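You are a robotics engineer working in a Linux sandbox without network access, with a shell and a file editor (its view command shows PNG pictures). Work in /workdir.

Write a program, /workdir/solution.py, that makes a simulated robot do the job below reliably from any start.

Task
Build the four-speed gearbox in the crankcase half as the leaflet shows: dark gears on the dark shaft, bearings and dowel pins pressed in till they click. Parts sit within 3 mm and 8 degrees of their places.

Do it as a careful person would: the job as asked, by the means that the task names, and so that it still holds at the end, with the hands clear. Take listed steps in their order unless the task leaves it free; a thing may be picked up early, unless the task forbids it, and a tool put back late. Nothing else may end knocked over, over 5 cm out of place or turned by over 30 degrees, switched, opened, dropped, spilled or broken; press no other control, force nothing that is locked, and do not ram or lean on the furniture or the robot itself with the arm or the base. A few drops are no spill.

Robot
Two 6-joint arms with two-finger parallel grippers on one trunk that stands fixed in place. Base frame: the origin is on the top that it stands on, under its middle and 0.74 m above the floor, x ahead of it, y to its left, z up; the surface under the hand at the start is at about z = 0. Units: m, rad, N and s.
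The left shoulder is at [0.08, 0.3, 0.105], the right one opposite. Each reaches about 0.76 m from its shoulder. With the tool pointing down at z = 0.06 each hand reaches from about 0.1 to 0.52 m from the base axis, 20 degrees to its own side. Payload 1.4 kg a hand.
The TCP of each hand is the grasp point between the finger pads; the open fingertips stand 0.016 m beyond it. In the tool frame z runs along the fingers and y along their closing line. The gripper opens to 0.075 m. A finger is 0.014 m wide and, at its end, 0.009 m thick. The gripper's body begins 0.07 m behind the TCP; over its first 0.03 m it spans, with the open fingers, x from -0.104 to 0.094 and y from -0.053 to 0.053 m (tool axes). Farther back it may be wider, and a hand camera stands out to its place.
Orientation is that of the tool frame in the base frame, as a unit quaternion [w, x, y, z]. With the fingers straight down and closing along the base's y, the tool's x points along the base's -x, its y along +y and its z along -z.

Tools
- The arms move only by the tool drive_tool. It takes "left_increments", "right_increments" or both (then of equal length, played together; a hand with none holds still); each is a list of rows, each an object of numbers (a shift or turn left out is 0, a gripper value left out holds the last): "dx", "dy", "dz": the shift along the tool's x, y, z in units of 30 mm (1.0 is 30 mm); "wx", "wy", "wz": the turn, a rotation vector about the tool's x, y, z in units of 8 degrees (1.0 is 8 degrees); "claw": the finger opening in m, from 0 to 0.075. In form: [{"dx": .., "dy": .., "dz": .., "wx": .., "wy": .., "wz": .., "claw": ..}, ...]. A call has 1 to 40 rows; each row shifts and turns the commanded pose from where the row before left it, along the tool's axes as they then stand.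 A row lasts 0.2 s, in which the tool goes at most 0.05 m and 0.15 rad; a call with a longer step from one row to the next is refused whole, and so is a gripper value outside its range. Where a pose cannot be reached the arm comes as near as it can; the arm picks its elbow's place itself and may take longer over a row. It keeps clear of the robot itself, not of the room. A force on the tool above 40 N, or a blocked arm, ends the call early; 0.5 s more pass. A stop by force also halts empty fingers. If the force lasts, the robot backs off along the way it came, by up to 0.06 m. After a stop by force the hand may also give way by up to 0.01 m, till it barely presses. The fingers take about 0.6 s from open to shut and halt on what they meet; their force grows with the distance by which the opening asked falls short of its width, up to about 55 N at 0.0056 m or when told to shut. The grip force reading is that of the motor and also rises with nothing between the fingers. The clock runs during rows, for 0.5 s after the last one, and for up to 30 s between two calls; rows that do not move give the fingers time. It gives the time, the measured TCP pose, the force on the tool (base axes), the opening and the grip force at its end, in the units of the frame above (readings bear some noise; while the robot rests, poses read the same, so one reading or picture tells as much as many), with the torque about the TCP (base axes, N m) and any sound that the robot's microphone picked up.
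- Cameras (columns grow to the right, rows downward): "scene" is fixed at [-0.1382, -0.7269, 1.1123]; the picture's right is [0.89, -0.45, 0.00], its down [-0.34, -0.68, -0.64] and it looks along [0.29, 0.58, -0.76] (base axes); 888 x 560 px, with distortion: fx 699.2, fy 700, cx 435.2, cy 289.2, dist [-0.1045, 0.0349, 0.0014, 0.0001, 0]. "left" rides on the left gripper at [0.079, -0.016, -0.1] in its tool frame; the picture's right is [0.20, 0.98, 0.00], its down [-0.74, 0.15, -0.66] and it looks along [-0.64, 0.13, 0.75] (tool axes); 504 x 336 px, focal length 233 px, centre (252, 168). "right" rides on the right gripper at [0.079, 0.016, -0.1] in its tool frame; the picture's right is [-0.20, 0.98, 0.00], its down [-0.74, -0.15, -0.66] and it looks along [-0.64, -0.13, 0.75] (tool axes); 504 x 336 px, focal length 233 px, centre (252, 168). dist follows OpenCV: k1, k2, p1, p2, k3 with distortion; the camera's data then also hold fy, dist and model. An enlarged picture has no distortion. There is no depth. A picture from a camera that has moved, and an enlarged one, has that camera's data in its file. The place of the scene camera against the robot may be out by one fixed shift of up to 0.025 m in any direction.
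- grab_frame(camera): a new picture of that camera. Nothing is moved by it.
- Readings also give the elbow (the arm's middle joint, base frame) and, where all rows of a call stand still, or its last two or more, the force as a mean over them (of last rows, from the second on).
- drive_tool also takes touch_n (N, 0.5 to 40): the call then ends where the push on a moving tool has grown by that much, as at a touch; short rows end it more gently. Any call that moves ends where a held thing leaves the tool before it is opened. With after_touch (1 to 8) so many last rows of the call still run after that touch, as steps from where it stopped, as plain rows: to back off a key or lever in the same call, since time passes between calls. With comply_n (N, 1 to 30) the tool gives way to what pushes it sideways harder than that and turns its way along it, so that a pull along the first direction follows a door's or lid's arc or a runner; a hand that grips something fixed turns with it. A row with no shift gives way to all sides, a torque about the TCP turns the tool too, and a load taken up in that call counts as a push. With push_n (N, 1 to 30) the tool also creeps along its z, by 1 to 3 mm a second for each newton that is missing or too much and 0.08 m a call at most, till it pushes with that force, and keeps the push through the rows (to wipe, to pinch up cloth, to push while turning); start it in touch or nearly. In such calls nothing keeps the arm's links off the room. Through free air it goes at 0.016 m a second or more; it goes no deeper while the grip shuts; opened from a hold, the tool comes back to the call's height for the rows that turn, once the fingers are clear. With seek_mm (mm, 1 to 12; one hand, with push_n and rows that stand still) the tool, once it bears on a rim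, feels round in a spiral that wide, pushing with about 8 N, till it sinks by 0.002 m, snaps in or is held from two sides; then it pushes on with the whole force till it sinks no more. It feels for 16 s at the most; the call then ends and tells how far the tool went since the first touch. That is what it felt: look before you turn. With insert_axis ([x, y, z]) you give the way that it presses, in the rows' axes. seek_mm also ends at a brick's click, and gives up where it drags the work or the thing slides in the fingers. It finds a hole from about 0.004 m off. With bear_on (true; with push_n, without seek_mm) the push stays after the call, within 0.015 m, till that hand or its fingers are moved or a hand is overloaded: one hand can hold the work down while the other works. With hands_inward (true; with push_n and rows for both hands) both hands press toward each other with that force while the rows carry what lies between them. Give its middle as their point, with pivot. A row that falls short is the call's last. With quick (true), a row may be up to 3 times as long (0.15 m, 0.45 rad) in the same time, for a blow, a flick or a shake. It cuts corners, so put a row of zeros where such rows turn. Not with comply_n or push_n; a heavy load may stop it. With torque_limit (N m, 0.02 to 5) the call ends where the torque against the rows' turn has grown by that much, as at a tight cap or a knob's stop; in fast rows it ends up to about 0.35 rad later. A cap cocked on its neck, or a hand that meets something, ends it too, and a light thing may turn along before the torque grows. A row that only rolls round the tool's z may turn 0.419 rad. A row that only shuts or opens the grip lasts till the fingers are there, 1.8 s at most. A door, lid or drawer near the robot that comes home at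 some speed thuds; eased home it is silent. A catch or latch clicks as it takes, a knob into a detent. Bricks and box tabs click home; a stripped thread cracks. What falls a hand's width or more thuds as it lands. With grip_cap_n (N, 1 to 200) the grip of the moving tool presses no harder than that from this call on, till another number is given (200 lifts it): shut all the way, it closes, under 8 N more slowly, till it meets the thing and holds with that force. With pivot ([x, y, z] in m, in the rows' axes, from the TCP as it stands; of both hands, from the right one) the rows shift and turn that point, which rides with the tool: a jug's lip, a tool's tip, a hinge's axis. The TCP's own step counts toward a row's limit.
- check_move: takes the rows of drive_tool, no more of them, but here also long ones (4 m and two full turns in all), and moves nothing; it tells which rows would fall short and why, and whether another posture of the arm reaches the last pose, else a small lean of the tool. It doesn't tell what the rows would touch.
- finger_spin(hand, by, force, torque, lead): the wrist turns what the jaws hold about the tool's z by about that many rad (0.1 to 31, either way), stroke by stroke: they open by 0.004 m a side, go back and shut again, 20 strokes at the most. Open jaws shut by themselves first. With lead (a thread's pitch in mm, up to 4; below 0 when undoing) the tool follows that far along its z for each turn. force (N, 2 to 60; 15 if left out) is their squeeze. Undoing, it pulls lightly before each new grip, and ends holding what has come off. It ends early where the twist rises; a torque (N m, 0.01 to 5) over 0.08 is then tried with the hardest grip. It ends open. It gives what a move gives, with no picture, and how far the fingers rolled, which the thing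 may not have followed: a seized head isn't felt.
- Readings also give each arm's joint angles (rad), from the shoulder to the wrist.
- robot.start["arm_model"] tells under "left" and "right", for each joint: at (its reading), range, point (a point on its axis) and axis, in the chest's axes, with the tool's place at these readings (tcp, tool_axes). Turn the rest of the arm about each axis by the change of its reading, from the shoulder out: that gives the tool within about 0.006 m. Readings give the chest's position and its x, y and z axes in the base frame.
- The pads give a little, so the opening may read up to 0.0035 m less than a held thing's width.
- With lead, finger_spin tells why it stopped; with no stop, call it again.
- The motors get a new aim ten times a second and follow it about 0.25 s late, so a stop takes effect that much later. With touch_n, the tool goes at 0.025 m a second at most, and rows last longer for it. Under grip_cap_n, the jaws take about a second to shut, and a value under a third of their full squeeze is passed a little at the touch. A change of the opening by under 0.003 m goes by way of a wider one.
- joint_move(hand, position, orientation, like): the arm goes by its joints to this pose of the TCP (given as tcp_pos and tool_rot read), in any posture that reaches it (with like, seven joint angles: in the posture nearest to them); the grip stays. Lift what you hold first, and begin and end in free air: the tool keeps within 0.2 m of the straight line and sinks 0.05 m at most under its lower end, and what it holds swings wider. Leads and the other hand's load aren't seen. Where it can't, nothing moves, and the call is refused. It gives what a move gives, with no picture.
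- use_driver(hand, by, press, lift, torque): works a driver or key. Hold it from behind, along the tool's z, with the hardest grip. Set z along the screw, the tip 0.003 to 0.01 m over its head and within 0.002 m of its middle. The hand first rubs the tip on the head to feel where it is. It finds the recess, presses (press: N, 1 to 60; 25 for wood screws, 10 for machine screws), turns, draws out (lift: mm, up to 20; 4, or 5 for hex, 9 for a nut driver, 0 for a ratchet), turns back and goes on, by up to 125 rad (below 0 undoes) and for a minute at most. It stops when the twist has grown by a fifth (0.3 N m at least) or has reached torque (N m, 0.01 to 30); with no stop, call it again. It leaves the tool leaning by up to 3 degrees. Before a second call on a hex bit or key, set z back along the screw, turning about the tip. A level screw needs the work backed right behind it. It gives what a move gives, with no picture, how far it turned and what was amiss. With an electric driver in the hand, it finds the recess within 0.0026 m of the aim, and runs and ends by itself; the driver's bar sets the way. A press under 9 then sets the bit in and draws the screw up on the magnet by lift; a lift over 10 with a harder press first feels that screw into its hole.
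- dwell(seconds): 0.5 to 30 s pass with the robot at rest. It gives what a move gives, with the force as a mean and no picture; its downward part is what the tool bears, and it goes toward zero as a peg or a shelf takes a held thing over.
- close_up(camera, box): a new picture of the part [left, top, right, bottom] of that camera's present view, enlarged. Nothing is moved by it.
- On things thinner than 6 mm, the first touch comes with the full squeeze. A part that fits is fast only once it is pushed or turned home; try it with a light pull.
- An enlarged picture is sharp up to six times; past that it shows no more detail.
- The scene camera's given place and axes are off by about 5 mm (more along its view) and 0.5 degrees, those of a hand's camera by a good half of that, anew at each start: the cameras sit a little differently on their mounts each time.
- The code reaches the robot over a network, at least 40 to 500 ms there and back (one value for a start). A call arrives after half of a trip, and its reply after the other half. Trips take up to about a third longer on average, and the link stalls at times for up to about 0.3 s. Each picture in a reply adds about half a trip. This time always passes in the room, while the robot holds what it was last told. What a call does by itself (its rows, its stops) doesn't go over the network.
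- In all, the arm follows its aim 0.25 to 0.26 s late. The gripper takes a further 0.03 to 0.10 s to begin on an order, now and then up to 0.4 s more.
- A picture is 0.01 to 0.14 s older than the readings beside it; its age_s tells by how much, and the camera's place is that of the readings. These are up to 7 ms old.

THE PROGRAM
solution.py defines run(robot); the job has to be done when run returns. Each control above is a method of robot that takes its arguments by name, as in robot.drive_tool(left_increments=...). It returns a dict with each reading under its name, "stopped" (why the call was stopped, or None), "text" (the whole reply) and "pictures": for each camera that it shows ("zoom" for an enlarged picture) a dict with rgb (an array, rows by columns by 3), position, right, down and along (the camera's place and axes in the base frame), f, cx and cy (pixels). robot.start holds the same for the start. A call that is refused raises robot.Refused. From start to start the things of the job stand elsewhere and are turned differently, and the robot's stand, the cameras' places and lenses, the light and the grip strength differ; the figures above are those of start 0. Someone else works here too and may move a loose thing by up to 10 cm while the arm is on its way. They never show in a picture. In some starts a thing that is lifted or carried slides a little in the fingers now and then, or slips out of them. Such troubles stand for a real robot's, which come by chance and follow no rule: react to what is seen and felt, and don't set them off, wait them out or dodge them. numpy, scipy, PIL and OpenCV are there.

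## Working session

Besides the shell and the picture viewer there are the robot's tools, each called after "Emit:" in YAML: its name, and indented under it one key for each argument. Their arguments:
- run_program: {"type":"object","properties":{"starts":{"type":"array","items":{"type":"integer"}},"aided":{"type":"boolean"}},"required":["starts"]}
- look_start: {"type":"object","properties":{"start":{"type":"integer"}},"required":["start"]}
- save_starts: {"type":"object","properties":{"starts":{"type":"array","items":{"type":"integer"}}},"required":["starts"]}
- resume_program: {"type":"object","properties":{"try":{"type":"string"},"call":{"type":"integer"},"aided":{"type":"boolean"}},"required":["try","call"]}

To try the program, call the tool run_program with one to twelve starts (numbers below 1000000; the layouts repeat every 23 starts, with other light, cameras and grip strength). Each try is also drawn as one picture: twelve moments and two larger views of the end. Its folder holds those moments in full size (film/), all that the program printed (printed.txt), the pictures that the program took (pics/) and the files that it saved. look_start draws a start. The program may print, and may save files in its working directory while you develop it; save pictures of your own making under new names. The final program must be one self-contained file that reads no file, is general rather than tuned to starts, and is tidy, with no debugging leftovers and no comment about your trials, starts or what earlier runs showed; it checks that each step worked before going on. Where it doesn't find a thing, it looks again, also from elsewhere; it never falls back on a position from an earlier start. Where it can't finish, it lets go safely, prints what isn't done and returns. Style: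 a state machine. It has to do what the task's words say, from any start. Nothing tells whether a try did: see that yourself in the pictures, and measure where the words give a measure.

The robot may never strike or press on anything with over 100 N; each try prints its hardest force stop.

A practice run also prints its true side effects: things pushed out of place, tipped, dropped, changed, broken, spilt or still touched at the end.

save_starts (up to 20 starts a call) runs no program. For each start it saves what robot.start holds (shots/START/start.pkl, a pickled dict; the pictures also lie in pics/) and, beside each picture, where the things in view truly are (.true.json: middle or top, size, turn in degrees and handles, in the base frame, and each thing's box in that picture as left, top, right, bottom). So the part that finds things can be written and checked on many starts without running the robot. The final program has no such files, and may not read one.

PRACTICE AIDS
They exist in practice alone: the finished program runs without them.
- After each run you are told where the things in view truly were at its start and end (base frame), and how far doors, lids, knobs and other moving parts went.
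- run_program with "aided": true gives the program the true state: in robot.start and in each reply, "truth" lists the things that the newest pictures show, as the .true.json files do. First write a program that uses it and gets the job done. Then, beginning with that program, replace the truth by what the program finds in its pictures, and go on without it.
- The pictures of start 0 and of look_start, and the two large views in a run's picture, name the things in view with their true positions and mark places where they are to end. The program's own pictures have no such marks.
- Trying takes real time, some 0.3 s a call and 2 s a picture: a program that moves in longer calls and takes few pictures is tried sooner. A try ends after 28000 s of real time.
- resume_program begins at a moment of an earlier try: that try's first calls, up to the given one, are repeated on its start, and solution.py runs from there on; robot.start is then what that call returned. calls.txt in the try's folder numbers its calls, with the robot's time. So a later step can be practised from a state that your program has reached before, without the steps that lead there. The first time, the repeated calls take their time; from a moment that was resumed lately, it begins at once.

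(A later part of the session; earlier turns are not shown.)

```bash
cd /workdir && ls -la . src dev runs && wc -l src/*.py && cat src/a_geometry.py src/b_shapes.py
```

```text
.:
total 44
drwxr-xr-x  8 agent agent 4096 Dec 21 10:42 .
drwxr-xr-x 22 root  root  4096 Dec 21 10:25 ..
drwxr-xr-x  2 agent agent 4096 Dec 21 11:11 dev
drwxr-xr-x  2 agent agent 4096 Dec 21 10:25 pics
drwxr-xr-x 13 agent agent 4096 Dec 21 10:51 runs
drwxr-xr-x 14 agent agent 4096 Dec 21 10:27 shots
-rw-r--r--  1 agent agent 5580 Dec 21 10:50 solution.py
drwxr-xr-x  2 agent agent 4096 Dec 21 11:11 src
drwxr-xr-x  3 agent agent 4096 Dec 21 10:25 start0

dev:
total 27732
drwxr-xr-x 2 agent agent    4096 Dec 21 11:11 .
drwxr-xr-x 8 agent agent    4096 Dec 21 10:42 ..
-rw-r--r-- 1 agent agent 3238704 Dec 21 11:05 a.png
-rw-r--r-- 1 agent agent 4731320 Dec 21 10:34 b.png
-rw-r--r-- 1 agent agent 5083445 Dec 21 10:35 ba0.pkl
-rw-r--r-- 1 agent agent 6580712 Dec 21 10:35 ba1.pkl
-rw-r--r-- 1 agent agent    4460 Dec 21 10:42 ba2.pkl
-rw-r--r-- 1 agent agent    4591 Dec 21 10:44 ba3.pkl
-rw-r--r-- 1 agent agent    2066 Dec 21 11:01 cases.pkl
-rw-r--r-- 1 agent agent    1279 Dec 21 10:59 common.py
-rw-r--r-- 1 agent agent     696 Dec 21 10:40 data.py
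-rw-r--r-- 1 agent agent    1489 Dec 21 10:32 e2.py
-rw-r--r-- 1 agent agent    2372 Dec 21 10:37 e3.py
-rw-r--r-- 1 agent agent    1080 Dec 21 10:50 e4.py
-rw-r--r-- 1 agent agent    1688 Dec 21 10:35 g1.py
-rw-r--r-- 1 agent agent    1779 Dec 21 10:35 g2.py
-rw-r--r-- 1 agent agent    2752 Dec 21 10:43 g3.py
-rw-r--r-- 1 agent agent    1754 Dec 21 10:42 g4.py
-rw-r--r-- 1 agent agent    2278 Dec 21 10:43 g5.py
-rw-r--r-- 1 agent agent    3043 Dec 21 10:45 g6.py
-rw-r--r-- 1 agent agent    1292 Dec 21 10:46 g7.py
-rw-r--r-- 1 agent agent    2834 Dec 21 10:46 g8.py
-rw-r--r-- 1 agent agent    1002 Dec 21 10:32 k0.py
-rw-r--r-- 1 agent agent     907 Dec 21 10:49 k1.py
-rw-r--r-- 1 agent agent    2175 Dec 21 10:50 k2.py
-rw-r--r-- 1 agent agent 3412989 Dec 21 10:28 leaflet.png
-rw-r--r-- 1 agent agent    4500 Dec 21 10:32 lib0.py
-rw-r--r-- 1 agent agent 4877265 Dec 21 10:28 m1.png
-rw-r--r-- 1 agent agent     736 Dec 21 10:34 mont.py
-rw-r--r-- 1 agent agent    2459 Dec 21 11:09 o1.txt
-rw-r--r-- 1 agent agent    2150 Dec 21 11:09 o2.txt
-rw-r--r-- 1 agent agent  294764 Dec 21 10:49 obs.pkl
-rw-r--r-- 1 agent agent     533 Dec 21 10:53 p1.py
-rw-r--r-- 1 agent agent    1019 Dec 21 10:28 rect.py
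-rw-r--r-- 1 agent agent    1557 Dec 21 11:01 s1.py
-rw-r--r-- 1 agent agent    1481 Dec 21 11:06 s2.py
-rw-r--r-- 1 agent agent     768 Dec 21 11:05 s3.py
-rw-r--r-- 1 agent agent    1429 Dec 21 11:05 s4.py
-rw-r--r-- 1 agent agent     585 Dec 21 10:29 t1.py
-rw-r--r-- 1 agent agent     847 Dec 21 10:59 t2.py
-rw-r--r-- 1 agent agent     994 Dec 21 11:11 t3.py
-rw-r--r-- 1 agent agent     390 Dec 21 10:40 v1.py
-rw-r--r-- 1 agent agent     241 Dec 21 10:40 v2.py
-rw-r--r-- 1 agent agent    1484 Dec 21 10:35 vis0.py

runs:
total 52
drwxr-xr-x 13 agent agent 4096 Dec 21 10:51 .
drwxr-xr-x  8 agent agent 4096 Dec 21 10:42 ..
drwxr-xr-x  4 agent agent 4096 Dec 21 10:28 002_start0
drwxr-xr-x  4 agent agent 4096 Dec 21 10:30 003_start0
drwxr-xr-x  4 agent agent 4096 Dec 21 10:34 004_start0
drwxr-xr-x  4 agent agent 4096 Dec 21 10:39 005_start0
drwxr-xr-x  4 agent agent 4096 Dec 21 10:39 005_start10
drwxr-xr-x  4 agent agent 4096 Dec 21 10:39 005_start11
drwxr-xr-x  4 agent agent 4096 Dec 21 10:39 005_start2
drwxr-xr-x  4 agent agent 4096 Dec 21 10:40 005_start4
drwxr-xr-x  4 agent agent 4096 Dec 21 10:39 005_start9
drwxr-xr-x  4 agent agent 4096 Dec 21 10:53 006_start0
drwxr-xr-x  4 agent agent 4096 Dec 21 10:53 006_start4

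src:
total 72
drwxr-xr-x 2 agent agent  4096 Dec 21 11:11 .
drwxr-xr-x 8 agent agent  4096 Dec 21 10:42 ..
-rw-r--r-- 1 agent agent  2569 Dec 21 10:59 a_geometry.py
-rw-r--r-- 1 agent agent  6199 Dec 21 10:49 b_shapes.py
-rw-r--r-- 1 agent agent 11138 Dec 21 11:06 c_vision.py
-rw-r--r-- 1 agent agent  7329 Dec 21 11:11 d_parts.py
-rw-r--r-- 1 agent agent 12716 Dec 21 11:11 e_arm.py
-rw-r--r-- 1 agent agent 10557 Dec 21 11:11 f_planner.py
-rw-r--r-- 1 agent agent  2630 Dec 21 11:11 g_search.py
   88 src/a_geometry.py
  121 src/b_shapes.py
  216 src/c_vision.py
  170 src/d_parts.py
  250 src/e_arm.py
  196 src/f_planner.py
   48 src/g_search.py
 1089 total
"""Builds the four-speed gearbox in the crankcase half, in the leaflet's order."""
from dataclasses import dataclass
from enum import Enum, auto

import cv2
import numpy as np
from scipy.spatial import ConvexHull
from scipy.spatial.transform import Rotation

MM = 0.001
DEG = np.pi / 180
UP = np.array([0.0, 0.0, 1.0])


# ---------------------------------------------------------------- poses

def rotation(vector):
    return cv2.Rodrigues(np.array(vector, float))[0]


def rotation_vector(matrix):
    return Rotation.from_matrix(matrix).as_rotvec()


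def pose(position=(0, 0, 0), axes=np.eye(3)):
    result = np.eye(4)
    result[:3, :3], result[:3, 3] = axes, position
    return result


def about(axis, angles):
    """Frames turned about x, y or z (axis 0, 1 or 2), one for each angle."""
    frames = np.tile(np.eye(4), np.shape(angles) + (1, 1))
    i, j = (axis + 1) % 3, (axis + 2) % 3
    frames[..., i, i] = frames[..., j, j] = np.cos(angles)
    frames[..., j, i], frames[..., i, j] = np.sin(angles), -np.sin(angles)
    return frames


def raised(frames, heights):
    """The frames moved straight up, by one height or by one each."""
    return frames + np.multiply.outer(heights, pose(UP) - np.eye(4))


def inverse(frames):
    return np.linalg.inv(frames)


def apply(frames, points):
    points = np.asarray(points, float)
    shift = frames[..., :3, 3] if points.ndim == 1 else frames[..., None, :3, 3]
    return points @ np.swapaxes(frames[..., :3, :3], -1, -2) + shift


def nudged(frame, twist):
    """The frame shifted and turned along its own axes."""
    return frame @ pose(twist[:3], rotation(twist[3:]))


def twist_between(start, end):
    step = inverse(start) @ end
    return np.r_[step[:3, 3], rotation_vector(step[:3, :3])]


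def unit(vectors):
    return vectors / np.maximum(np.linalg.norm(vectors, axis=-1, keepdims=True), 1e-12)


def swing(start, end):
    """The shortest rotation that takes one direction into another."""
    axis = np.cross(start, end)
    return rotation(unit(axis) * np.arctan2(np.linalg.norm(axis), start @ end))


def lean(frame):
    """The angle between a frame's z and the vertical."""
    return np.arccos(np.clip(frame[2, 2], -1, 1))


def upright(frame):
    """The frame with its z swung into the vertical."""
    return pose(frame[:3, 3], swing(frame[:3, 2], UP) @ frame[:3, :3])


def between(start, end, shares):
    """Frames along the straight way from one frame to another."""
    twist = twist_between(start, end)
    return np.array([nudged(start, share * twist) for share in shares])
# ---------------------------------------------------------------- shapes (sizes in mm)

def circle(radius, height, spacing, centre=(0, 0)):
    """Points and tangents round a level circle."""
    count = max(16, int(2 * np.pi * radius / spacing))
    angles = (np.arange(count) + 0.5) * 2 * np.pi / count
    outward = np.stack([np.cos(angles), np.sin(angles), 0 * angles], 1)
    return outward * radius + [*centre, height], np.cross(UP, outward)


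def polyline(corners, spacing):
    """Points and tangents evenly spread along a chain of straight lines."""
    corners = np.asarray(corners, float)
    lengths = np.r_[0, np.cumsum(np.linalg.norm(np.diff(corners, axis=0), axis=1))]
    count = max(1, int(round(lengths[-1] / spacing)))
    stations = (np.arange(count) + 0.5) * lengths[-1] / count
    index = np.searchsorted(lengths, stations) - 1
    tangents = unit(corners[index + 1] - corners[index])
    return corners[index] + tangents * (stations - lengths[index])[:, None], tangents


def joined(curves):
    return np.vstack([points for points, _ in curves]), np.vstack([tangents for _, tangents in curves])


class Convex:
    """The convex hull of some points."""

    def __init__(self, corners):
        self.corners = np.asarray(corners, float) * MM
        self.planes = np.unique(ConvexHull(self.corners).equations.round(7), axis=0)

    def distance(self, points):
        return (points @ self.planes[:, :3].T + self.planes[:, 3]).max(-1)

    def hides(self, points, eye, margin):
        height = points @ self.planes[:, :3].T + self.planes[:, 3] - margin
        rate = (eye - points) @ self.planes[:, :3].T
        crossing = -height / np.where(np.abs(rate) < 1e-12, 1e-12, rate)
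        enter = np.where(rate < 0, crossing, 0).max(1)
        leave = np.where(rate >= 0, crossing, 1).min(1)
        return np.maximum(enter, 0) < np.minimum(leave, 1)


class Turned:
    """A body of revolution, from its profile (radius, height) taken from the top inside outward and down."""
    grain = 0.6 * MM

    def __init__(self, profile, teeth=0, face=0.0, spacing=2.0):
        self.profile = np.array(profile, float) * MM
        self.teeth, self.face, self.spacing = teeth, face * MM, spacing * MM
        self.radius, self.height = self.profile.max(0)
        self.middle = np.array([0, 0, self.height / 2])
        self.drums = [(r0, z1, z0) for (r0, z0), (r1, z1) in zip(self.profile, self.profile[1:])
                      if r0 == r1 and z0 > z1]
        steps = unit(np.diff(self.profile, axis=0))
        normals = np.stack([-steps[:, 1], steps[:, 0]], 1)
        self.rims = []
        for index, (radius, height) in enumerate(self.profile):
            if radius > 0 and not (teeth and radius == self.radius):
                self.rims.append((*circle(radius, height, self.spacing), normals[max(index - 1, 0):index + 1]))
        self.flanks = self.tooth_flanks() if teeth else None

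    def tooth_flanks(self):
        pitch, flanks = 2 * np.pi / self.teeth, []
        for tooth in range(self.teeth):
            for side in (-1, 1):
                ends = [(self.radius - 3.0 * MM, 0.34), (self.radius, 0.10)]
                flanks.append(polyline([(radius * np.cos((tooth + side * share) * pitch),
                                         radius * np.sin((tooth + side * share) * pitch), self.face)
                                        for radius, share in ends], self.spacing))
        return joined(flanks)

    def edges(self, eye):
        curves = []
        for points, tangents, normals in self.rims:
            sight = unit(eye - points)
            facing = (sight * np.cross(tangents, UP)).sum(1)[:, None] * normals[:, 0] + sight[:, 2:] * normals[:, 1]
            keep = facing.max(1) > 0.05
            curves.append((points[keep], tangents[keep]))
        for radius, low, high in self.drums:
            if high - low > 4 * MM and np.hypot(*eye[:2]) > radius and not (self.teeth and radius == self.radius):
                for side in (-1, 1):
                    angle = np.arctan2(eye[1], eye[0]) + side * np.arccos(radius / np.hypot(*eye[:2]))
                    foot = radius * np.array([np.cos(angle), np.sin(angle), 0])
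                    curves.append(polyline([foot + low * UP, foot + high * UP], 0.75 * self.spacing))
        if self.teeth:
            curves.append(self.flanks)
        points, tangents = joined(curves)
        keep = ~self.hides(points, eye, -0.15 * MM)
        return points[keep], tangents[keep]

    def hides(self, points, eye, margin):
        ray = eye - points
        a, b = (ray[:, :2] ** 2).sum(1) + 1e-15, (points[:, :2] * ray[:, :2]).sum(1)
        rise = np.where(np.abs(ray[:, 2]) < 1e-9, 1e-9, ray[:, 2])
        hidden = np.zeros(len(points), bool)
        for radius, low, high in self.drums:
            root = np.sqrt(np.maximum(b * b - a * ((points[:, :2] ** 2).sum(1) - (radius + margin) ** 2), 0))
            t0, t1 = (low - margin - points[:, 2]) / rise, (high + margin - points[:, 2]) / rise
            enter = np.maximum(np.maximum((-b - root) / a, np.minimum(t0, t1)), 0)
            hidden |= enter < np.minimum(np.minimum((-b + root) / a, np.maximum(t0, t1)), 1)
        return hidden


def ring(bore, radius, height, chamfer, marks=(), spacing=2.0):
    """A chamfered ring; marks are the radii of circles that show on its face."""
    top = [(r, height) for r in (bore + chamfer, *marks, radius - chamfer)]
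    return Turned([(bore, height - chamfer), *top, (radius, height - chamfer), (radius, chamfer)], spacing=spacing)


def rounded(corners, inset):
    """The outline of a polygon whose corners (x, y, radius) are rounded, moved inward by inset."""
    corners, outline = np.array(corners, float), []
    for before, (x, y, radius), after in zip(np.roll(corners, 1, 0), corners, np.roll(corners, -1, 0)):
        a, b = unit(before[:2] - (x, y)), unit(after[:2] - (x, y))
        half = np.arccos(a @ b) / 2
        centre = (x, y) + unit(a + b) * radius / np.sin(half)
        angles = np.arctan2(a[0], -a[1]) + np.linspace(0, np.pi - 2 * half, 7)
        outline += list(centre + (radius - inset) * np.stack([np.cos(angles), np.sin(angles)], 1))
    return np.array(outline)
```

```bash
cd /workdir && cat src/c_vision.py src/d_parts.py
```

```text
# ---------------------------------------------------------------- fitting shapes to pictures

class View:
    """A picture, its lens, the pose of its camera and what hides things from it."""
    DIRECTIONS = 12

    def __init__(self, picture):
        left, _, right = np.linalg.svd(np.array([picture[key] for key in ("right", "down", "along")], float).T)
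        self.pose = pose(picture["position"], left @ right)
        self.focal = np.array([picture["f"], picture.get("fy", picture["f"])], float)
        self.centre = np.array([picture["cx"], picture["cy"]]) - 0.5
        self.distortion = picture.get("dist")
        self.rgb = np.asarray(picture["rgb"], np.float32)
        self.size = np.array(self.rgb.shape[1::-1])
        self.blockers = []
        self.cache = {}

    @property
    def eye(self):
        return self.pose[:3, 3]

    def distort(self, plane):
        if self.distortion is None:
            return plane
        k1, k2, p1, p2, k3 = self.distortion
        x, y = np.clip(plane[..., 0], -1.3, 1.3), np.clip(plane[..., 1], -1.3, 1.3)
        r2 = x * x + y * y
        gain = 1 + r2 * (k1 + r2 * (k2 + r2 * k3))
        return np.stack([x * gain + 2 * p1 * x * y + p2 * (r2 + 2 * x * x),
                         y * gain + p1 * (r2 + 2 * y * y) + 2 * p2 * x * y], -1)

    def project(self, points):
        local = apply(inverse(self.pose), points)
        return self.distort(local[..., :2] / np.maximum(local[..., 2:], 1e-4)) * self.focal + self.centre

    def on_plane(self, pixels, height):
        """Where the rays through these pixels meet a level plane."""
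        wanted = (np.asarray(pixels, float) - self.centre) / self.focal
        plane = wanted
        for _ in range(6):
            plane = plane + wanted - self.distort(plane)
        rays = np.concatenate([plane, np.ones_like(plane[..., :1])], -1) @ self.pose[:3, :3].T
        return self.eye + rays * (height - self.eye[2]) / np.minimum(rays[..., 2:], -1e-3)

    def scale(self, point):
        """Pixels to a metre at this point."""
        return self.focal[0] / max((point - self.eye) @ self.pose[:3, 2], 0.02)

    def contains(self, pixels, border=2):
        return np.all((pixels >= border) & (pixels < self.size - border - 1), axis=-1)

    def sees(self, points):
        clear = self.contains(self.project(points))
        for shape, frame in self.blockers:
            back = inverse(frame)
            clear &= ~shape.hides(apply(back, points), apply(back, self.eye), 0.7 * MM)
        return clear

    def gradients(self, shrink=1):
        """Colour gradients along x and y and the local brightness, as seven channels."""
        if ("gradients", shrink) not in self.cache:
            image = self.rgb
            if shrink > 1:
                image = cv2.resize(image, None, fx=1 / shrink, fy=1 / shrink, interpolation=cv2.INTER_AREA)
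            image = cv2.GaussianBlur(image, (0, 0), 0.8)
            grey = image.mean(2, keepdims=True)
            image = grey + 2 * (image - grey)
            level = cv2.GaussianBlur(grey, (0, 0), 2.5) + 40
            self.cache["gradients", shrink] = (cv2.Sobel(image, -1, 1, 0, scale=1 / 8),
                                               cv2.Sobel(image, -1, 0, 1, scale=1 / 8), level)
        return self.cache["gradients", shrink]

    def edge_maps(self, shrink):
        """For each direction, how surely an edge with that normal runs by each pixel."""
        if ("maps", shrink) not in self.cache:
            gx, gy, level = self.gradients(shrink)
            xx, xy, yy = (gx * gx).mean(2), (gx * gy).mean(2), (gy * gy).mean(2)
            size = np.sqrt(xx + yy)
            normal = 0.5 * np.arctan2(2 * xy, xx - yy)
            strength = edge_strength(size / level) * np.clip(size / (cv2.dilate(size, np.ones((3, 3))) + 1e-6), 0, 1) ** 3
            maps = []
            for k in range(self.DIRECTIONS):
                match = strength * np.maximum(np.cos(2 * (normal - k * np.pi / self.DIRECTIONS)), 0) ** 3
                maps.append(cv2.GaussianBlur(cv2.dilate(match.astype(np.float32), np.ones((2, 2))), (0, 0), 0.6))
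            self.cache["maps", shrink] = np.array(maps)
        return self.cache["maps", shrink]

    def tinted(self, points, tint):
        """For rows of points, how far the colour at each lies within a tint's ranges."""
        if tint not in self.cache:
            red, green, blue = np.moveaxis(np.log(cv2.GaussianBlur(self.rgb, (0, 0), 0.7) + 12), -1, 0)
            a, b = red - green, blue - green
            self.cache[tint] = ((a > tint[0]) & (a < tint[1]) & (b > tint[2]) & (b < tint[3])).astype(np.float32)
        return sample(self.cache[tint], self.project(points))


def edge_strength(contrast):
    return contrast ** 2 / (contrast ** 2 + 0.018 ** 2)


def sample(image, pixels):
    pixels = pixels.astype(np.float32)
    return cv2.remap(image, pixels[..., 0], pixels[..., 1], cv2.INTER_LINEAR, borderMode=cv2.BORDER_REPLICATE)


def visible_edges(view, shape, frame):
    """The points and directions of the shape's edges that the view shows, in the shape's frame."""
    points, tangents = shape.edges(apply(inverse(frame), view.eye))
    keep = view.sees(apply(frame, points))
    return points[keep], tangents[keep]


def image_edges(view, frame, points, tangents):
    pixels = view.project(apply(frame, points))
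    along = unit(view.project(apply(frame, points + 0.1 * MM * tangents)) - pixels)
    return pixels, np.stack([-along[:, 1], along[:, 0]], 1)


def nearest_edges(view, pixels, normals, reach):
    """Across each outline point, the offset to the likeliest edge and that edge's strength."""
    gx, gy, level = view.gradients()
    steps = np.arange(-np.ceil(2 * reach) - 2, np.ceil(2 * reach) + 3)
    line = pixels[:, None] + steps[None, :, None] * normals[:, None]
    gx, gy, nx, ny = sample(gx, line), sample(gy, line), normals[:, 0, None, None], normals[:, 1, None, None]
    across = np.sqrt(((gx * nx + gy * ny) ** 2).mean(2))
    along = np.sqrt(((gy * nx - gx * ny) ** 2).mean(2))
    before, middle, after = across[:, :-2], across[:, 1:-1], across[:, 2:]
    contrast = middle / sample(level, line)[:, 1:-1]
    strength = edge_strength(contrast) * (middle ** 2 / (middle ** 2 + along[:, 1:-1] ** 2 + 1e-9)) ** 3
    strength *= (middle >= before) & (middle > after)
    offset = steps[1:-1] + np.clip(0.5 * (before - after) / np.minimum(before + after - 2 * middle, -1e-6), -0.5, 0.5)
    best = np.argmax(strength * contrast ** 0.3 * np.exp(-0.5 * (offset / reach) ** 2), axis=1)
    rows = np.arange(len(pixels))
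    return offset[rows, best], strength[rows, best]


@dataclass
class Fit:
    """A shape's pose, the share of its visible outline found there, and how well the pose is fixed."""
    frame: np.ndarray
    quality: float = 0.0
    count: int = 0
    information: np.ndarray = None


def refine(views, shape, frame, spread, reach, prior=None):
    """Moves a shape until its outline lies on the pictures' edges; spread is the prior's uncertainty."""
    prior = frame if prior is None else prior
    stiffness = np.diag(1 / np.asarray(spread, float) ** 2)
    result = Fit(frame)
    for number, width in enumerate(np.r_[np.geomspace(max(reach, 1.2), 1.2, 6), 1.2, 1.2]):
        if number % 3 == 0:
            outlines = [(view, *visible_edges(view, shape, frame)) for view in views]
            outlines = [outline for outline in outlines if len(outline[1]) >= 8]
            if not outlines:
                return result
        slopes, offsets, strengths = [], [], []
        for view, points, tangents in outlines:
            pixels, normals = image_edges(view, frame, points, tangents)
            offset, strength = nearest_edges(view, pixels, normals, width)
            world = apply(frame, points)
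            shift = np.stack([((view.project(world + 1e-5 * axis) - pixels) * normals).sum(1) / 1e-5
                              for axis in frame[:3, :3].T], 1)
            slopes.append(np.hstack([shift, np.cross(points, shift)]))
            offsets.append(offset)
            strengths.append(strength * view.contains(pixels))
        slope, offset, strength = np.vstack(slopes), np.concatenate(offsets), np.concatenate(strengths)
        step, pull = np.zeros(6), stiffness @ twist_between(frame, prior)
        for _ in range(3):
            weight = strength / (1 + ((offset - slope @ step) / width) ** 2) ** 2 / width ** 2
            information = slope.T @ (weight[:, None] * slope) * min(1.0, 80 / len(offset))
            push = slope.T @ (weight * offset) * min(1.0, 80 / len(offset))
            step = np.linalg.solve(information + stiffness, push + pull)
        frame = nudged(frame, step)
        quality = np.mean(strength * np.exp(-0.5 * ((offset - slope @ step) / 1.2) ** 2))
        result = Fit(frame, float(quality), len(offset), information)
    return result


def slide(view, shape, frame, radius, count, level=False):
    """Slides the outline over the picture by up to radius (m), across the view or level; the best scores and frames."""
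    points, tangents = visible_edges(view, shape, frame)
    if len(points) < 12:
        return []
    middle = apply(frame, shape.middle)
    scale = view.scale(middle)
    shrink = int(np.clip(round(scale * shape.grain), 1, 4))
    every = max(1, len(points) // 150)
    pixels, normals = image_edges(view, frame, points[::every], tangents[::every])
    maps = view.edge_maps(shrink)
    span = int(np.ceil(radius * scale / shrink))
    bins = np.rint(np.arctan2(normals[:, 1], normals[:, 0]) / np.pi * view.DIRECTIONS).astype(int) % view.DIRECTIONS
    total = np.zeros((2 * span + 1, 2 * span + 1), np.float32)
    for (x, y), k in zip(((pixels + 0.5) / shrink + 0.5).astype(int).tolist(), bins.tolist()):
        x0, y0 = max(x - span, 0), max(y - span, 0)
        patch = maps[k, y0:y + span + 1, x0:x + span + 1]
        x0, y0 = x0 - x + span, y0 - y + span
        total[y0:y0 + patch.shape[0], x0:x0 + patch.shape[1]] += patch
    rows, columns = np.nonzero(total >= cv2.dilate(total, np.ones((5, 5))))
    hits = []
    for index in np.argsort(-total[rows, columns])[:count]:
        shift = np.array([columns[index] - span, rows[index] - span]) * shrink
        move = view.on_plane(view.project(middle) + shift, middle[2]) - middle if level \
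            else view.pose[:3, :2] @ shift / scale
        hits.append((total[rows[index], columns[index]] / len(pixels), pose(move) @ frame))
    return hits


def locate(view, shape, frame, spread, radius, tries=3, level=False):
    """Finds a shape within radius (m) of a frame, whichever way its teeth stand."""
    spins = np.arange(4) * np.pi / 2 / shape.teeth if shape.teeth else [0.0]
    hits = [hit for spin in spins for hit in slide(view, shape, frame @ about(2, spin), radius, tries, level)]
    hits.sort(key=lambda hit: -hit[0])
    reach = 2.0 * np.clip(round(view.scale(apply(frame, shape.middle)) * shape.grain), 1, 4)
    fits = [refine([view], shape, start, spread, reach, pose(frame[:3, 3], start[:3, :3])) for _, start in hits[:tries]]
    return max(fits, key=lambda fit: fit.quality, default=Fit(frame))
# ---------------------------------------------------------------- the kit (sizes in mm)

def gear(teeth):
    tip = 0.75 * teeth + 1.5
    collar = [(15.2, 10)] if tip > 19 else []
    return Turned([(8.8, 14.24), (9.56, 15), (11.74, 15), (12.45, 13.9), (12.45, 10), *collar, (tip, 10), (tip, 0)],
                  teeth, face=10)


def rod(radius, top, chamfer):
    return [(0, top), (radius - chamfer, top), (radius, top - chamfer)]


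def pinion(radius, hub, teeth, spigot):
    tip = 0.75 * teeth + 1.5
    return [(radius, 24), (hub, 24), (hub, 19), (tip, 19), (tip, 9), (spigot, 9), (spigot, 1)]


# Ranges of log(red / green) and log(blue / green).
TINTS = {"grey": (-0.1, 0.17, -0.3, 0.12), "orange": (0.12, 1.2, -0.9, -0.05), "red": (0.4, 2.0, -0.6, 0.15),
         "yellow": (-0.12, 0.33, -2.5, -0.4), "blue": (-1.5, -0.05, 0.15, 1.5), "bronze": (0.1, 0.9, -1.5, -0.42)}


@dataclass
class Kind:
    """A kind of part: the width and fingertip height of its grip, and the circles (radius, height) of its tint."""
    shape: Turned
    width: float
    grip: float
    tint: str
    marks: list

    def __post_init__(self):
        self.width, self.grip = self.width * MM, self.grip * MM
        self.marks = np.vstack([circle(radius, height, np.inf)[0][::2] for radius, height in self.marks]) * MM


def gear_kind(teeth, tint):
    return Kind(gear(teeth), 1.5 * teeth - 1, 2.5, tint, [(13.9, 10)] if teeth > 20 else [(12.45, 12)])


SHANK = [(5, 35), (5, 60), (5, 85)]
KINDS = {
    "bearing": Kind(ring(7.7, 16, 9, 0.8, marks=(10.0, 13.7)), 32, 3.3, "orange", [(11.85, 9)]),
    "main shaft": Kind(Turned(rod(8.5, 96, 1.4) + pinion(8.5, 10, 14, 7.4), 14, face=19), 17, 76, "grey", SHANK),
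    "counter shaft": Kind(Turned(rod(8.5, 96, 1.4) + [(8.5, 9), (7.4, 9), (7.4, 1)]), 17, 76, "grey", SHANK),
    "kick shaft": Kind(Turned(rod(7, 109, 1.3) + pinion(7, 10.4, 22, 6), 22, face=19), 14, 85, "yellow", SHANK),
    "white bright gear": gear_kind(40, "grey"),
    "red bright gear": gear_kind(34, "red"),
    "red dark gear": gear_kind(20, "red"),
    "yellow bright gear": gear_kind(30, "yellow"),
    "yellow dark gear": gear_kind(24, "yellow"),
    "blue bright gear": gear_kind(26, "blue"),
    "blue dark gear": gear_kind(28, "blue"),
    "spacer ring": Kind(ring(8.8, 13, 10, 0.8), 26, 2.5, "grey", [(10.9, 10)]),
    "bronze bush": Kind(ring(8.8, 12, 14, 0.8), 24, 3, "bronze", [(8.8, 11), (10.4, 14), (12, 8)]),
    "shift drum": Kind(Turned(rod(6, 81, 1.1) + [(6, 69), (15, 69), (16, 68), (16, 9), (6, 9), (6, 1)]), 32, 52,
                       "grey", [(11, 69), (10, 45)]),
    "dowel pin": Kind(Turned(rod(5, 22, 1.2) + [(5, 1.2)], spacing=1.0), 10, 13, "grey", [(2, 22)]),
}
HOLDER_FOOT = 6 * MM
IN_HOLDER = ("main shaft", "counter shaft")


@dataclass(eq=False)
class Part:
    """A part where it was last seen, and how much speaks for it."""
    name: str
    frame: np.ndarray
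    evidence: float = 0.0

    @property
    def kind(self):
        return KINDS[self.name]

    @property
    def shape(self):
        return self.kind.shape

    @property
    def place(self):
        return apply(self.frame, self.shape.middle)[:2]


class Case:
    """The crankcase half. Its frame lies on the bench under the counter shaft, with y toward the main shaft."""
    FLOOR, SEAT, RIM, WALL = 22.4, 31.4, 47.45, 4.95
    CORNERS = [(-48.95, -75.85, 27), (54.4, -79.4, 27), (79.6, -1.95, 27), (69.2, 85.6, 27), (-49, 94.1, 27)]
    HOLES = {"main": (0, 40.5, SEAT, 16.35, 20.35), "counter": (0, 0, SEAT, 16.35, 20.35),
             "kick": (0, -47, SEAT, 6.25, 13), "drum": (48, 28.3, SEAT, 6.25, 13),
             "near pin": (-30, 90.3, RIM, 5.15, 9.5), "far pin": (50.1, -67.7, RIM, 5.15, 9.5)}
    BOARD = (14.3, 7, 81.3, 110, 15)
    middle = np.array([12, 7, 40]) * MM
    grain, teeth = 1.2 * MM, 0

    def __init__(self):
        outer, inner = rounded(self.CORNERS, 0), rounded(self.CORNERS, self.WALL)
        self.hull = Convex([(x, y, z) for x, y in outer for z in (0, self.RIM - 0.8)])
        self.window = Convex([(x, y, z) for x, y in inner for z in (0, 100)])
        self.collars = [(ring(bore, radius, 3, 0.9, spacing=2.5), np.array([x, y, top - 3]) * MM)
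                        for x, y, top, bore, radius in self.HOLES.values()]
        loops = [np.c_[line, np.full(len(line), self.RIM)] * MM for line in (outer, inner)]
        points, tangents = joined([polyline(np.vstack([loop, loop[:1]]), 3 * MM) for loop in loops])
        keep = np.all([np.hypot(*(points - foot)[:, :2].T) > collar.radius for collar, foot in self.collars], 0)
        self.rim = points[keep], tangents[keep]
        self.outline = rounded(self.CORNERS, self.WALL / 2)[np.arange(35) % 7 % 3 == 0]

    def edges(self, eye):
        curves = [self.rim]
        for collar, foot in self.collars:
            points, tangents = collar.edges(eye - foot)
            keep = points[:, 2] > 1.5 * MM
            points = points + foot
            if foot[2] < self.SEAT * MM:
                keep &= self.through_window(points, eye, 0.0)
            else:
                in_wall = (self.hull.distance(points * [1, 1, 0.5]) < 0) & (self.window.distance(points) > 0)
                keep &= ~in_wall | (np.hypot(*(points - foot)[:, :2].T) < 7 * MM)
            curves.append((points[keep], tangents[keep]))
        return joined(curves)

    def through_window(self, points, eye, margin):
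        share = (self.RIM * MM - points[:, 2:]) / np.maximum(eye[2] - points[:, 2:], 1e-6)
        return self.window.distance(points + np.maximum(share, 0) * (eye - points)) < -margin

    def hides(self, points, eye, margin):
        open_to_view = self.through_window(points, eye, margin) & (points[:, 2] > (self.SEAT - 1.5) * MM)
        return self.hull.hides(points, eye, margin) & ~open_to_view

    def spot(self, hole, height):
        return pose(np.array([*self.HOLES[hole][:2], height]) * MM)


CASE = Case()


@dataclass
class Step:
    """One part of the leaflet: the heights of its foot when home and where it first meets its hole or shaft."""
    kind: str
    hole: str
    home: float
    entry: float
    pressed: bool = False

    @property
    def threaded(self):
        return self.entry > Case.RIM

    @property
    def spot(self):
        return CASE.spot(self.hole, self.home)

    @property
    def depth(self):
        return (self.entry - self.home) * MM


def leaflet_steps():
    floor, top = Case.FLOOR, Case.FLOOR + 96
    steps = [Step("bearing", hole, floor, Case.SEAT, pressed=True) for hole in ("main", "counter")]
    steps += [Step(hole + " shaft", hole, floor, Case.SEAT) for hole in ("main", "counter")]
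    steps += [Step("white bright gear", "counter", floor + 9, top), Step("kick shaft", "kick", floor, Case.SEAT)]
    for colour, height in (("red", 24), ("yellow", 39), ("blue", 54)):
        steps += [Step(colour + " dark gear", "main", floor + height, top),
                  Step(colour + " bright gear", "counter", floor + height, top)]
    for kind, height in (("spacer ring", 69), ("bronze bush", 79)):
        steps += [Step(kind, hole, floor + height, top) for hole in ("main", "counter")]
    steps.append(Step("shift drum", "drum", floor, Case.SEAT))
    return steps + [Step("dowel pin", hole, Case.RIM - 10, Case.RIM, pressed=True) for hole in ("near pin", "far pin")]
```

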